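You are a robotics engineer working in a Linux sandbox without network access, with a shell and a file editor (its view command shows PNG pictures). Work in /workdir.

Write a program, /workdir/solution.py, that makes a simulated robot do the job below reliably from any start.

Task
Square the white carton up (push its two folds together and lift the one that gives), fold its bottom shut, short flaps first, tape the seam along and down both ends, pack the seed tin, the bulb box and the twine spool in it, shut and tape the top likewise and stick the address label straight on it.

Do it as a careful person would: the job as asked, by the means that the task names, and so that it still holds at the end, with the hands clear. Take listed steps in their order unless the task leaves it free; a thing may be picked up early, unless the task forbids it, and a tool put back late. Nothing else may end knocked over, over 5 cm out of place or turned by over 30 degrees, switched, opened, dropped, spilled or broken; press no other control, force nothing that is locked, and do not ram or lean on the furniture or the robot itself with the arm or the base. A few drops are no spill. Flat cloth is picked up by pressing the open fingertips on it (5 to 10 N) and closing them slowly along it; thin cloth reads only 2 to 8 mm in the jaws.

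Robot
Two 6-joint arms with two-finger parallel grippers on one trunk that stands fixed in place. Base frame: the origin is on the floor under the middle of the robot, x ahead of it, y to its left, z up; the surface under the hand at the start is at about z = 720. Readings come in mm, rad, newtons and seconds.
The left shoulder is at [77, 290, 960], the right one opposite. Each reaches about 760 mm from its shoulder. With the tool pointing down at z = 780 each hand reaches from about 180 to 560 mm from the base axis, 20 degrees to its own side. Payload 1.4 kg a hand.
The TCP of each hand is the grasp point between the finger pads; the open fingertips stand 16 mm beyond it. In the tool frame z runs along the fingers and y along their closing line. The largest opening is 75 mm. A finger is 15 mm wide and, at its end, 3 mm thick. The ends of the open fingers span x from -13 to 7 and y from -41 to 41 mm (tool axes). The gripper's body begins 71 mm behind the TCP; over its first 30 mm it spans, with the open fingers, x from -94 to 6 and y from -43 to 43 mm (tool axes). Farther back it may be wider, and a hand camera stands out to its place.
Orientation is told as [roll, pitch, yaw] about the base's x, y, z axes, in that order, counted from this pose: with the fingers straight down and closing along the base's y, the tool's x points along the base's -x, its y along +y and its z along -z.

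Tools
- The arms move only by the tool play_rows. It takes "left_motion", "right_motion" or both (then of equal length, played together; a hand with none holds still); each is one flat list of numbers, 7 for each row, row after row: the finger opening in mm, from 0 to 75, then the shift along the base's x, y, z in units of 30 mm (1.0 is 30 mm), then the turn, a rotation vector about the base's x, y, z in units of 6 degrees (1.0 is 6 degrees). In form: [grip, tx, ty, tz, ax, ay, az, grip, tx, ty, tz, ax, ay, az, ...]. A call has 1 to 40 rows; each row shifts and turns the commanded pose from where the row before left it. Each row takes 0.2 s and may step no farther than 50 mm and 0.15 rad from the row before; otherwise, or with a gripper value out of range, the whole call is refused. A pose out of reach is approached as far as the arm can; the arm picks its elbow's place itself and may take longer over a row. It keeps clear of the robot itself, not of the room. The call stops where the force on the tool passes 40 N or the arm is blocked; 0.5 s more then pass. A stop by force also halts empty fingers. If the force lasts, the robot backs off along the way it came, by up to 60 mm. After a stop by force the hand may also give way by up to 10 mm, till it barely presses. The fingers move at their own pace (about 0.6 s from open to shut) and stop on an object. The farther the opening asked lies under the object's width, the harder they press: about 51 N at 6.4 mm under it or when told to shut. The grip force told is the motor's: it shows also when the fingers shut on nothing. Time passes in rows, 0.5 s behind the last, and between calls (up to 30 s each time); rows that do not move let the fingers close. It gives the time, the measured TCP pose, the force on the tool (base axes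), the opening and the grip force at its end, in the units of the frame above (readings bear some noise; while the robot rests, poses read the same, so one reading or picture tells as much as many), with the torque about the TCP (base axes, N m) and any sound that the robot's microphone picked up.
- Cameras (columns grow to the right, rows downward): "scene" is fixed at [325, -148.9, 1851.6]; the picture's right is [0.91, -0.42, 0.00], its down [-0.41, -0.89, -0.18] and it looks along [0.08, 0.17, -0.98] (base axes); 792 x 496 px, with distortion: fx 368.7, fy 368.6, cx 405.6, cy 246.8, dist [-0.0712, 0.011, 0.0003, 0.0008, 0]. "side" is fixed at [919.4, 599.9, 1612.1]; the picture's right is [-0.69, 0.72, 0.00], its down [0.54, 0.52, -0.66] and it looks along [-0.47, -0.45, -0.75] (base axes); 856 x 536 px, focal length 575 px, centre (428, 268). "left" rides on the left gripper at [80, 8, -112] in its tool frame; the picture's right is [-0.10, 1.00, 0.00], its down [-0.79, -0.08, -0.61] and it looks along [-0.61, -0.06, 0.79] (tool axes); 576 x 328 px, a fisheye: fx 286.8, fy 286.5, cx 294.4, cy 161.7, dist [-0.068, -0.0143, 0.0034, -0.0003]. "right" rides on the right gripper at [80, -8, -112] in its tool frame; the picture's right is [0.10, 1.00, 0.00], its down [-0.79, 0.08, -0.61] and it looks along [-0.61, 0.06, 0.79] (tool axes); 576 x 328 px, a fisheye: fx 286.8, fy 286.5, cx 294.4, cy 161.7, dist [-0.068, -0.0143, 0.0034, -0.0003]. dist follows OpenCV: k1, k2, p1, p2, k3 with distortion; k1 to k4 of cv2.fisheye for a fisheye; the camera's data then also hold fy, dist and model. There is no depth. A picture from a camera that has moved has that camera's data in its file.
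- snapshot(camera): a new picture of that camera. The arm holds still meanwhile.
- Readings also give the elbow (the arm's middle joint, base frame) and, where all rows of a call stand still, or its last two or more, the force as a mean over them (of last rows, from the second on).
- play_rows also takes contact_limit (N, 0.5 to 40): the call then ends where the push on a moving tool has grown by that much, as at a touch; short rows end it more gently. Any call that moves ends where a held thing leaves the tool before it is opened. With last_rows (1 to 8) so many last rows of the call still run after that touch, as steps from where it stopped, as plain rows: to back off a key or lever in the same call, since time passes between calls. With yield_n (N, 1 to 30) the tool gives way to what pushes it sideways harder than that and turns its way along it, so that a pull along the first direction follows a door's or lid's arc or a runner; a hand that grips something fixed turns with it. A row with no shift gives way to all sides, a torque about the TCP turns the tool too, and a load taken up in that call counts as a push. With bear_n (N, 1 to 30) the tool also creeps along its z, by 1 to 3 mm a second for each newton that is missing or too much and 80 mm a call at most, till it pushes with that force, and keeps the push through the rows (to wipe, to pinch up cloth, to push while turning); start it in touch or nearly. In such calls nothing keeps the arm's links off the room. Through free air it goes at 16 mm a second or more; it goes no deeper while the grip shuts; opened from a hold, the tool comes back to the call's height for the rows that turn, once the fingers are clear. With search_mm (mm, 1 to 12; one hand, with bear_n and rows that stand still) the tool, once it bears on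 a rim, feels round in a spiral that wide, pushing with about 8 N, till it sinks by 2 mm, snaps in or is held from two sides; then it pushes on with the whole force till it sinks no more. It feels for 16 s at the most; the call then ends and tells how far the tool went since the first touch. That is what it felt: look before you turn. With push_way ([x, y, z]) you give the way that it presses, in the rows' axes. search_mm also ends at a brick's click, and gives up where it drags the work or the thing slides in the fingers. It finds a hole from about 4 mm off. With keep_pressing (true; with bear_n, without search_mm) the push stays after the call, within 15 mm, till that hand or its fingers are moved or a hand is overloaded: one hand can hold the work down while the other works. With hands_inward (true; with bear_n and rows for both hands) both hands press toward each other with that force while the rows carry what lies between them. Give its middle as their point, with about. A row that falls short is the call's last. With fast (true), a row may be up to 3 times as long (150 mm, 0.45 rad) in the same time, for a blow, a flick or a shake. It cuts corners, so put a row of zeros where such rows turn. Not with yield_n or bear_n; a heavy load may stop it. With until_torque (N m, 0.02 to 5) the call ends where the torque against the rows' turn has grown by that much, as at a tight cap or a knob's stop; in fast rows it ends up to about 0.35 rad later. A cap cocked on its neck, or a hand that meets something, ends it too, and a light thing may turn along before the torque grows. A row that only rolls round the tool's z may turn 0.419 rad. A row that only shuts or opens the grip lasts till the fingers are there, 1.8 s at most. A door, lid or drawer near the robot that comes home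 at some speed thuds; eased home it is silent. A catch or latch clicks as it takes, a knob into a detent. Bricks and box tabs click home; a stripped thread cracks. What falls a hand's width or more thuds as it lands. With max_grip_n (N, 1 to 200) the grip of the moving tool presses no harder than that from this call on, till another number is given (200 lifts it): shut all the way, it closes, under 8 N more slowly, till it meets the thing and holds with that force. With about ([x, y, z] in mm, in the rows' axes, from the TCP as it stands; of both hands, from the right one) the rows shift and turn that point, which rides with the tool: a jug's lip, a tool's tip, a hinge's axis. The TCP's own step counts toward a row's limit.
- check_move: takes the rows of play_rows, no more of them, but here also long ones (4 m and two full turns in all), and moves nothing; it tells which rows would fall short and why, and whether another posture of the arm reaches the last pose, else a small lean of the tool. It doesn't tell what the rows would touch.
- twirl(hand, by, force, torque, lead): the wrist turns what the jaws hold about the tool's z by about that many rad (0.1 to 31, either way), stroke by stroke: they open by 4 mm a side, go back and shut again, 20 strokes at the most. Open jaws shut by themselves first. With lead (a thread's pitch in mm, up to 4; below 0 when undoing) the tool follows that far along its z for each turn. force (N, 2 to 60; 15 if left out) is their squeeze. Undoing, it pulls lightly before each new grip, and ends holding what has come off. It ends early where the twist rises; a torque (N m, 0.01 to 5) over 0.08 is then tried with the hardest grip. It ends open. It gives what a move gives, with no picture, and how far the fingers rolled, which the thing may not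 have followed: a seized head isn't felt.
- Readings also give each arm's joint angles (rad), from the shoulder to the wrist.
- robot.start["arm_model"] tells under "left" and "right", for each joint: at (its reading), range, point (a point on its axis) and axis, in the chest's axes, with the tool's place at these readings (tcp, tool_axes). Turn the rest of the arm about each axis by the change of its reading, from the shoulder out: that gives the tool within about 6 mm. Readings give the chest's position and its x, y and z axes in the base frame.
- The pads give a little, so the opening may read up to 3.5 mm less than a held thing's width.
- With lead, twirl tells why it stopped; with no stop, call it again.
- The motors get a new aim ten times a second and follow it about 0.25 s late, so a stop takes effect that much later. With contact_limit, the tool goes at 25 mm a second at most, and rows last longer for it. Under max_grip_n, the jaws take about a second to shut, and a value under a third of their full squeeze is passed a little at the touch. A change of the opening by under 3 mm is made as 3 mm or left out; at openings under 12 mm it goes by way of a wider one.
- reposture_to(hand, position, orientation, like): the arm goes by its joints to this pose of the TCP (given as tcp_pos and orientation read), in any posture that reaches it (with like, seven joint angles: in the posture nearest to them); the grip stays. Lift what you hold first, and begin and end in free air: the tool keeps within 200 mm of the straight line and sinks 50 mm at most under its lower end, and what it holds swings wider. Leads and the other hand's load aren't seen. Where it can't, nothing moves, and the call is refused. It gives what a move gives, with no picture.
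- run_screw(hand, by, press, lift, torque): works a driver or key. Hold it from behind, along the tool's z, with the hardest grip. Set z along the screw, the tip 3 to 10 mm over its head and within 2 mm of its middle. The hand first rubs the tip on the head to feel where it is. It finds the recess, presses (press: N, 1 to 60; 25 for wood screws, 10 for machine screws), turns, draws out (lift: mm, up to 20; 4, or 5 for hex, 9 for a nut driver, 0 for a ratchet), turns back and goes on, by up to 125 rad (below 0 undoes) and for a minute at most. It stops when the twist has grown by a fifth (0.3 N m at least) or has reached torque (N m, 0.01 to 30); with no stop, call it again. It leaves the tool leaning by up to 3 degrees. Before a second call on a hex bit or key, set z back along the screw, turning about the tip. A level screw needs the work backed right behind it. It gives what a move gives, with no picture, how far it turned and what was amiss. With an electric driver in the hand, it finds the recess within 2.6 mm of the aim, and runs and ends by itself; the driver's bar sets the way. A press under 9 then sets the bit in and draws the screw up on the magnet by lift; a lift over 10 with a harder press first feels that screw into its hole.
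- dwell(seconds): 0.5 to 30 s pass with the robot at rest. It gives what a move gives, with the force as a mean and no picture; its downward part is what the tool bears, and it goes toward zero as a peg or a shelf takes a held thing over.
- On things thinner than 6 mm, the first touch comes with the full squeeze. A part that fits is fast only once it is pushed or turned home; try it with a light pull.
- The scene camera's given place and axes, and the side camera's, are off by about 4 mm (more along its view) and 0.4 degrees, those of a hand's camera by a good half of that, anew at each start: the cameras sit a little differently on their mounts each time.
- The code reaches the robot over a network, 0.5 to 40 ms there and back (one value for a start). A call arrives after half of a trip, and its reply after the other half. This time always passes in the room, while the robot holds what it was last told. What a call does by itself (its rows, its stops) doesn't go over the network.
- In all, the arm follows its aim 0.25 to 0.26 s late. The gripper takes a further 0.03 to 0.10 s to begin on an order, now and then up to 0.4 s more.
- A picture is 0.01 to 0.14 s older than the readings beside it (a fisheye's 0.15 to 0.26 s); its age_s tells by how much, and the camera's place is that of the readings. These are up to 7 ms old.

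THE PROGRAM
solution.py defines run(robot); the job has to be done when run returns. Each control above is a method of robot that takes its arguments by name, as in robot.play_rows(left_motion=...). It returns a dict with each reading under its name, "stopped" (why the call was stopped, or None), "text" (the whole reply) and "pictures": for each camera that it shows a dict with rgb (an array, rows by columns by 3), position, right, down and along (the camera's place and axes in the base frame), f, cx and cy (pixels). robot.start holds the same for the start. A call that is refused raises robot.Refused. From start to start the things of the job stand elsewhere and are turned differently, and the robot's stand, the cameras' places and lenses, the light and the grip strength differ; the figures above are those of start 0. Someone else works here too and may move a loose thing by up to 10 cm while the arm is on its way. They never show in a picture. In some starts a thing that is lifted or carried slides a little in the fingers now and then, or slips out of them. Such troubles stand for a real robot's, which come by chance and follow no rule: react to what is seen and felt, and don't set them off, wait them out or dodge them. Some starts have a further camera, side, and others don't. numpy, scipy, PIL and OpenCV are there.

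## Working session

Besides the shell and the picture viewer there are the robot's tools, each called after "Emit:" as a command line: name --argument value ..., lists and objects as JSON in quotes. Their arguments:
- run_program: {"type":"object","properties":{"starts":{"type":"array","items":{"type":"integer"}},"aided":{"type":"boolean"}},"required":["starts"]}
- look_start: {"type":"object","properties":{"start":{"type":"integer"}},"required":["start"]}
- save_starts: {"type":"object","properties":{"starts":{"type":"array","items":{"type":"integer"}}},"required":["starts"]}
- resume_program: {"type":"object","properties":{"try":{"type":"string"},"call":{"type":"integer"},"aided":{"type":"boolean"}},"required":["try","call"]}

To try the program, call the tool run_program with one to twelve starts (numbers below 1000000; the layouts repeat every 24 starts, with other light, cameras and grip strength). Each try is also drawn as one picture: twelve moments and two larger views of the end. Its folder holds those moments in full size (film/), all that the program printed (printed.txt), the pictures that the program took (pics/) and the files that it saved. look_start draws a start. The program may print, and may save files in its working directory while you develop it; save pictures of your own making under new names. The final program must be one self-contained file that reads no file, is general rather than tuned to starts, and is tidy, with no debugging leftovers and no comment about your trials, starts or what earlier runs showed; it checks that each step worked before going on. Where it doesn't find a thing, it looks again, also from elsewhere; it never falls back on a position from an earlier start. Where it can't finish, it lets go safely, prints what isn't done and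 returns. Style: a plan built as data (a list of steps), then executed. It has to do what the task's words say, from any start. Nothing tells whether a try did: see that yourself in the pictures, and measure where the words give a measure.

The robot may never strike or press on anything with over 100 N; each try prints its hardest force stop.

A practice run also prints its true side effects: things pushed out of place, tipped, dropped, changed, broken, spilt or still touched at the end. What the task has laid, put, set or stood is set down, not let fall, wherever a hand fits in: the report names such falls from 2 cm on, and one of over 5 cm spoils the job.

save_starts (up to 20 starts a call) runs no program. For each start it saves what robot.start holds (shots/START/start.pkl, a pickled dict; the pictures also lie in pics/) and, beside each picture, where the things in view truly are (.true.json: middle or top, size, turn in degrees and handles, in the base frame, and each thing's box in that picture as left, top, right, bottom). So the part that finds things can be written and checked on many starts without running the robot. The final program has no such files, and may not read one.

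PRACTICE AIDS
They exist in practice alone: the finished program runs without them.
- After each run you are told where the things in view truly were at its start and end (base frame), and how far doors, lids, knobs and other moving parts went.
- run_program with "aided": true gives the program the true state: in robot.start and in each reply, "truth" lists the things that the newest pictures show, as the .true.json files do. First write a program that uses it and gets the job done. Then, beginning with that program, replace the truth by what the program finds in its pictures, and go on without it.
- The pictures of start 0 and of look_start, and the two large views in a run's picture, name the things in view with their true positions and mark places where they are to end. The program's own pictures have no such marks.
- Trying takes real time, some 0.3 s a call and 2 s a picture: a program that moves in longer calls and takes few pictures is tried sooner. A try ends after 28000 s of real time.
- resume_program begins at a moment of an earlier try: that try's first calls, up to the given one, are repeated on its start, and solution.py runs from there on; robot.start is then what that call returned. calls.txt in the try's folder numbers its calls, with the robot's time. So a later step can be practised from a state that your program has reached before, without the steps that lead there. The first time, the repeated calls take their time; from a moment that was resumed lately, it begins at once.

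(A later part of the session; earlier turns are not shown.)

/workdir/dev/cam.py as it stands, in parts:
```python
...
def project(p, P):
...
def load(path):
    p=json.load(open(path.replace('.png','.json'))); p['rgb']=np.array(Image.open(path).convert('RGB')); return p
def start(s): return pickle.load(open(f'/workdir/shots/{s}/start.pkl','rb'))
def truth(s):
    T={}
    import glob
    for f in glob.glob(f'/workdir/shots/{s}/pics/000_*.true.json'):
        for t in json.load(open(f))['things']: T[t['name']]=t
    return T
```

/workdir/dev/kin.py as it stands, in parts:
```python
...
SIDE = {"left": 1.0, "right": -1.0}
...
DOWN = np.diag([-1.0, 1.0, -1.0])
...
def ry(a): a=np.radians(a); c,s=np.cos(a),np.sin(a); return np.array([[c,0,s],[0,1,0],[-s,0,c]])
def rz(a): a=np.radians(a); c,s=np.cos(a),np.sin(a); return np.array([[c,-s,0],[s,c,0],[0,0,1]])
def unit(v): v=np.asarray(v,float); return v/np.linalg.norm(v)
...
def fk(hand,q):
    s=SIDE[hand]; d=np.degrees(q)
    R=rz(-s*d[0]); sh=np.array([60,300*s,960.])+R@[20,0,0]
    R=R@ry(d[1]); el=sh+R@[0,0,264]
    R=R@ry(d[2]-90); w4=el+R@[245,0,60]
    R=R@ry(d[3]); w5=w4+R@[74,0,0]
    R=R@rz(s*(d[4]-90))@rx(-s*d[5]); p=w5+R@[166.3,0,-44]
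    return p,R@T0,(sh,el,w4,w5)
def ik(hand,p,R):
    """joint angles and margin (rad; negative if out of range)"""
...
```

```bash
cd /workdir; ls runs/*/pics
```

```text
runs/003_start0/pics:
000_left.json
000_left.png
000_right.json
000_right.png
000_scene.json
000_scene.png
000_side.json
000_side.png
002_left.json
002_left.png

runs/004_start0/pics:
000_left.json
000_left.png
000_right.json
000_right.png
000_scene.json
000_scene.png
000_side.json
000_side.png
002_left.json
002_left.png
003_side.json
003_side.png
005_left.json
005_left.png
008_right.json
008_right.png
010_right.json
010_right.png
011_side.json
011_side.png
012_scene.json
012_scene.png
015_right.json
015_right.png
016_side.json
016_side.png
020_scene.json
020_scene.png
021_side.json
021_side.png
022_left.json
022_left.png
026_scene.json
026_scene.png
027_side.json
027_side.png
031_scene.json
031_scene.png
032_side.json
032_side.png
036_scene.json
036_scene.png
037_side.json
037_side.png
```

```bash
cd /workdir; cat > dev/m.py <<'EOF'
#!/usr/bin/env python3
"""m.py out cols scale file[:x0,y0,x1,y1] ..."""
import sys
from PIL import Image, ImageDraw
out,cols,sc=sys.argv[1],int(sys.argv[2]),float(sys.argv[3]); ims=[]
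for a in sys.argv[4:]:
    f,*c=a.split(':'); im=Image.open(f).convert('RGB')
    if c and c[0]: im=im.crop([int(v) for v in c[0].split(',')])
    if len(c)>1: im=im.point(lambda v:int(255*(v/255)**float(c[1])))
    im=im.resize((int(im.width*sc),int(im.height*sc)),Image.LANCZOS); ImageDraw.Draw(im).text((3,3),f.split('/')[-1][:-4],fill=(255,255,0)); ims.append(im)
w=max(i.width for i in ims);h=max(i.height for i in ims)
M=Image.new('RGB',(w*min(cols,len(ims)),h*((len(ims)+cols-1)//cols)))
for k,i in enumerate(ims): M.paste(i,(k%cols*w,k//cols*h))
M.save('/workdir/v/'+out+'.png')
EOF
chmod +x dev/m.py; cd runs/004_start0/pics; ../../../dev/m.py a 2 1.6 002_left.png::0.7 005_left.png::0.7 008_right.png 010_right.png 015_right.png 022_left.png::0.7;  ../../../dev/m.py b 2 1.1 021_side.png::0.7 026_scene.png::0.7 031_scene.png::0.7 027_side.png::0.7 032_side.png::0.7 037_side.png::0.7
```

```text
(no output)
```

View /workdir/v/a.png

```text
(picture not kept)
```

View /workdir/v/b.png

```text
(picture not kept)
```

```bash
cd /workdir; python3 - <<'EOF'
import sys; sys.path.insert(0,'dev')
from cam import *
import glob
fs=[f'runs/004_start0/pics/{n}_side.png' for n in ('021','027','032','037')]
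im=np.mean([np.array(Image.open(f).convert('RGB'),float) for f in fs],0)
im=(255*(im/255)**0.6).astype(np.uint8)
tiles=[cv2.resize(im[335:495,340:500],(640,640),interpolation=cv2.INTER_LANCZOS4)]
c=[]
for s in range(24):
    T=truth(s); d=start(s)
    if 'red tape gun' not in T: continue
    g=T['red tape gun']
    for n in ('side','scene'):
        p=d['pictures'][n]; sc=p['f']/np.linalg.norm(p['position']-g['centre']); c.append((sc,s,n))
c.sort(reverse=True); print(c[:12])
for s,n in [(14,'side'),(23,'side'),(19,'scene'),(9,'side'),(13,'side')]:
    T=truth(s); p=start(s)['pictures'][n]; g=T['red tape gun']; u,v=project(p,g['centre']).astype(int)
    im=(255*(p['rgb']/255)**0.6).astype(np.uint8)
    tiles.append(cv2.resize(cv2.getRectSubPix(im,(200,200),(int(u),int(v))),(640,640),interpolation=cv2.INTER_LANCZOS4))
Image.fromarray(np.vstack([np.hstack(tiles[:3]),np.hstack(tiles[3:])])).save('v/a.png')
p=load('runs/004_start0/pics/015_right.png'); a=p['rgb'][80:200,10:310][::-1,::-1]
p=load('runs/004_start0/pics/010_right.png'); b=p['rgb'][20:250,190:490][::-1,::-1]
Image.fromarray(cv2.resize(np.vstack([b,a]),None,fx=3,fy=3,interpolation=cv2.INTER_LANCZOS4)).save('v/b.png')
EOF
```

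```text
[(np.float64(0.6000309326818718), 0, 'side'), (np.float64(0.5551536840943858), 13, 'side'), (np.float64(0.5174316143430344), 23, 'side'), (np.float64(0.4984711233234503), 14, 'side'), (np.float64(0.47237568089640314), 19, 'scene'), (np.float64(0.4668952720131868), 16, 'side'), (np.float64(0.4646119453938402), 16, 'scene'), (np.float64(0.46267889315409916), 1, 'side'), (np.float64(0.443399379713144), 7, 'side'), (np.float64(0.43371323618444524), 4, 'scene'), (np.float64(0.4241172421044739), 19, 'side'), (np.float64(0.423561575310871), 18, 'side')]
```

View /workdir/v/a.png

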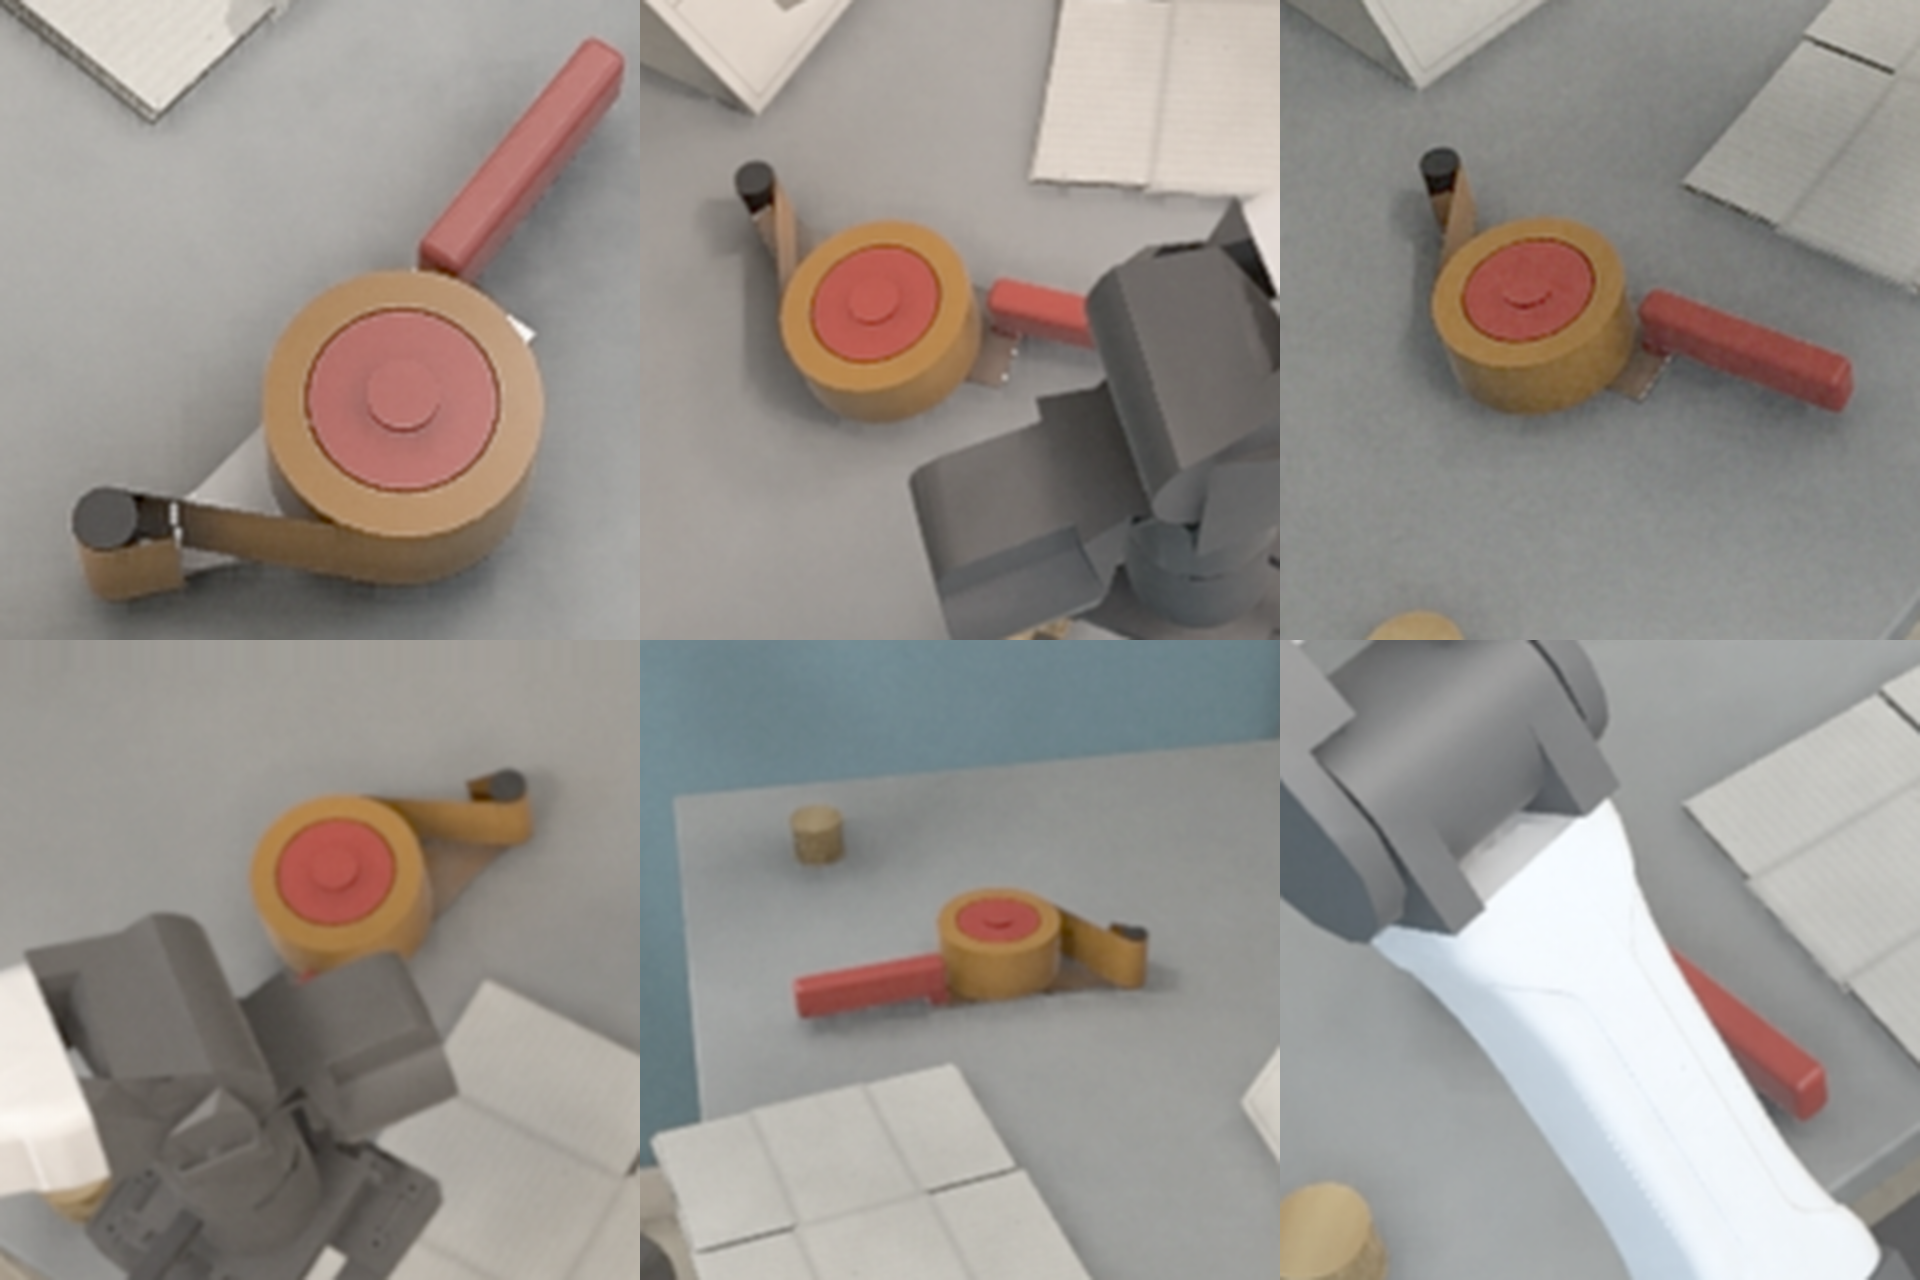

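View /workdir/v/b.png

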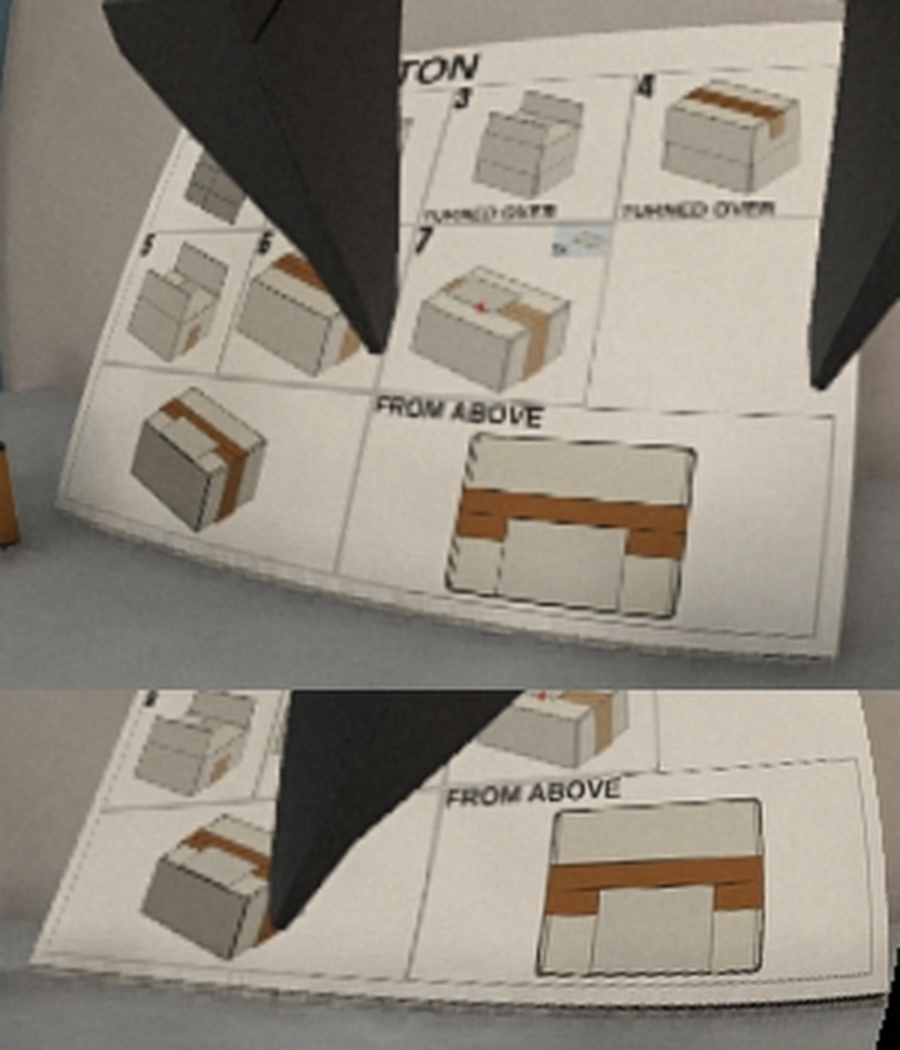

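```bash
cd /workdir; python3 - <<'EOF'
import sys; sys.path.insert(0,'dev')
from cam import *
def gunview(p,g,z,s=0.4):
    a=np.radians(g['yaw']); ex=np.array([np.cos(a),np.sin(a),0]); ey=np.array([-np.sin(a),np.cos(a),0])
    U,V=np.meshgrid(np.arange(-180,180,s),np.arange(90,-90,-s))
    P=np.array([*g['centre'][:2],z])+U[...,None]*ex+V[...,None]*ey
    uv=project(p,P).astype(np.float32); o=cv2.remap(p['rgb'],uv[...,0],uv[...,1],cv2.INTER_CUBIC)
    o=(255*(o/255)**0.6).astype(np.uint8)
    for u in range(-160,180,20):
        for v in range(-80,90,20): cv2.circle(o,(int((u+180)/s),int((90-v)/s)),3 if u%100==0 and v==0 else 1,(0,255,255),-1)
    return o
p=load('runs/004_start0/pics/021_side.png')
fs=[f'runs/004_start0/pics/{n}_side.png' for n in ('021','027','032','037')]
p['rgb']=np.mean([np.array(Image.open(f).convert('RGB'),float) for f in fs],0).astype(np.uint8)
g=truth(0)['red tape gun']
t=[gunview(p,g,775),gunview(p,g,722)]
for s,n in [(23,'side'),(14,'scene')]:
    p=start(s)['pictures'][n]; g=truth(s)['red tape gun']; t+=[gunview(p,g,775),gunview(p,g,722)]
Image.fromarray(np.vstack([np.hstack(t[i:i+2]) for i in (0,2,4)])).save('v/a.png')
EOF
```

```text
(no output)
```

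View /workdir/v/a.png

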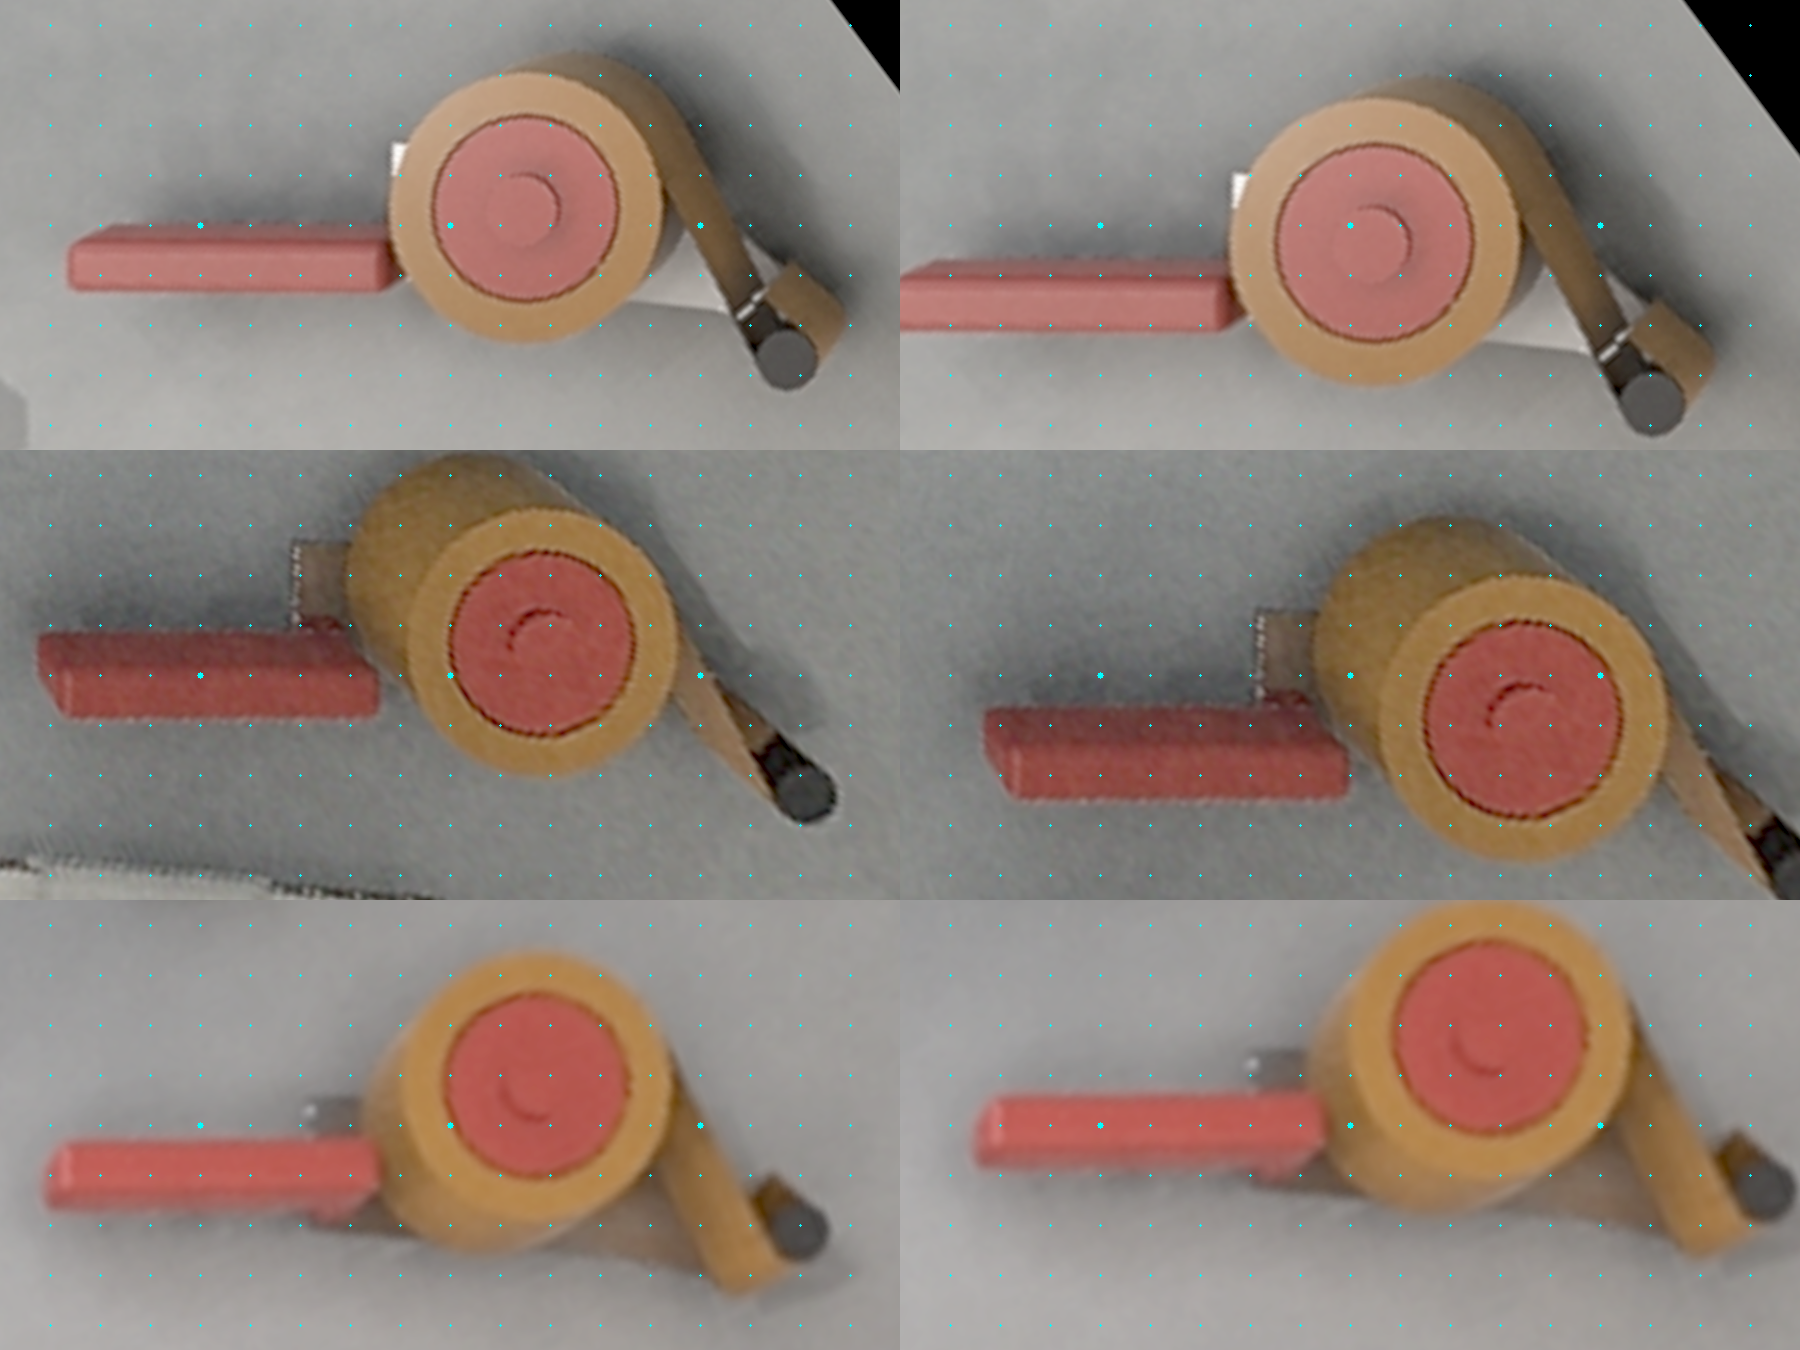

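```bash
cd /workdir
cat > solution.py <<'EOF'
import numpy as np, time, os, json, pickle
EOF
cat dev/kin.py >> solution.py
cat >> solution.py <<'EOF'
np.set_printoptions(precision=2,suppress=True,linewidth=170)
def run(robot):
    st={'r':robot.start}; log=[]
    def pose(h):
        r=st['r']; return np.array(r[h+'_tcp_pos']), Rot.from_euler('xyz',r[h+'_orientation']).as_matrix()@DOWN
    def Q(h): return np.delete(st['r'][h+'_joint angles'],2)
    cmd={};qc={}
    def rec(tag,**k):
        r=st['r']; log.append(dict(tag=tag,t=r['time_s'],qc={h:qc[h].copy() for h in qc},q={h:Q(h) for h in SIDE},pose={h:pose(h) for h in SIDE},F={h:r[h+'_ft_force']+r[h+'_ft_torque'] for h in SIDE},stopped=r['stopped'],**k))
    for h,s in SIDE.items():
        p=np.array([450,300*s,950.]); R=ry(-40)@DOWN
        st['r']=robot.reposture_to(hand=h,position=list(p),orientation=list(Rot.from_matrix(R@DOWN.T).as_euler('xyz')))
        cmd[h]=(p,R); qc[h]=ik(h,p,R)[0]
    rec('rep')
    print(robot.check_move(left_motion=[75,0,0,0,0,0,0])['text'])
    print(robot.check_move(left_motion=[75,20,0,0,0,0,0])['text'])
    def goq(qs,n=None,g=0,tag='go'):
        if n is None: n=int(max(np.abs(qs[h]-qc[h]).sum()/0.14 for h in qs))+1
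        while True:
            kw={};ok=True;new={}
            for h in qs:
                p0,R0=cmd[h]; rows=[]
                for k in range(1,n+1):
                    p,R,_=fk(h,qc[h]+(qs[h]-qc[h])*k/n); w=Rot.from_matrix(R@R0.T).as_rotvec()
                    ok&=np.linalg.norm(w)<.145 and np.linalg.norm(p-p0)<48
                    rows+=[g,*((p-p0)/30),*(np.degrees(w)/6)]; p0,R0=p,R
                kw[h+'_motion']=[float(v) for v in rows]; new[h]=(p0,R0)
            if ok: break
            n+=1
        st['r']=robot.play_rows(**kw); cmd.update(new); qc.update(qs); rec(tag,n=n)
    def dwell(s): st['r']=robot.dwell(seconds=s); rec('dwell')
    q0={h:qc[h].copy() for h in qc}
    sg=np.array([1,1,-1,1,1,1])
    for a,n in [(8,5),(9,1),(10,1),(9,1),(8,1),(7,1),(6,1),(5,1),(4,1),(3,1),(2,1),(1,1),(0,1),(-8,5)]:
        goq({h:q0[h]+sg*np.radians(a) for h in qc},n)
    dwell(1);dwell(3)
    sg=np.array([1,-1,-1,-1,1,-1])
    for a,n in [(0,4),(8,12),(0,12),(8,1),(0,1)]:
        goq({h:q0[h]+sg*np.radians(a) for h in qc},n); dwell(0.5)
    T={t['name']:t for t in robot.start['truth']}
    c=(np.array(T['white carton back wall']['centre'])*210+np.array(T['white carton left wall']['centre'])*150)/360
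    rng=np.random.default_rng(1)
    for h,s in SIDE.items():
        for k in range(14):
            while True:
                p=c+[rng.uniform(-120,120),rng.uniform(-60,200)*s,rng.uniform(130,260)]
                R=rz(-s*rng.uniform(-20,90))@ry(-rng.uniform(-5,55))@rz(rng.uniform(-80,80))@DOWN
                q,m=ik(h,p,R); d=R.T@(c-p)-[80,8*s,-112]; d=unit(d)
                if m>0.2 and d@unit([-0.42,0,0.9])>0.985 and p[1]*s>-30: break
            goq({h:q},3)
            pic=robot.snapshot(camera=h); rec('pic',hand=h,pic=pic['pictures'][h],truth=pic['truth'])
            if k%2==0: log[-1]['scene']=robot.snapshot(camera='scene')['pictures']['scene']
        goq({h:q0[h]},3)
    pic=robot.snapshot(camera='scene'); rec('scene',scene=pic['pictures']['scene'],truth=pic['truth'])
    pickle.dump(log,open('log.pkl','wb'))
EOF
```

```text
(no output)
```

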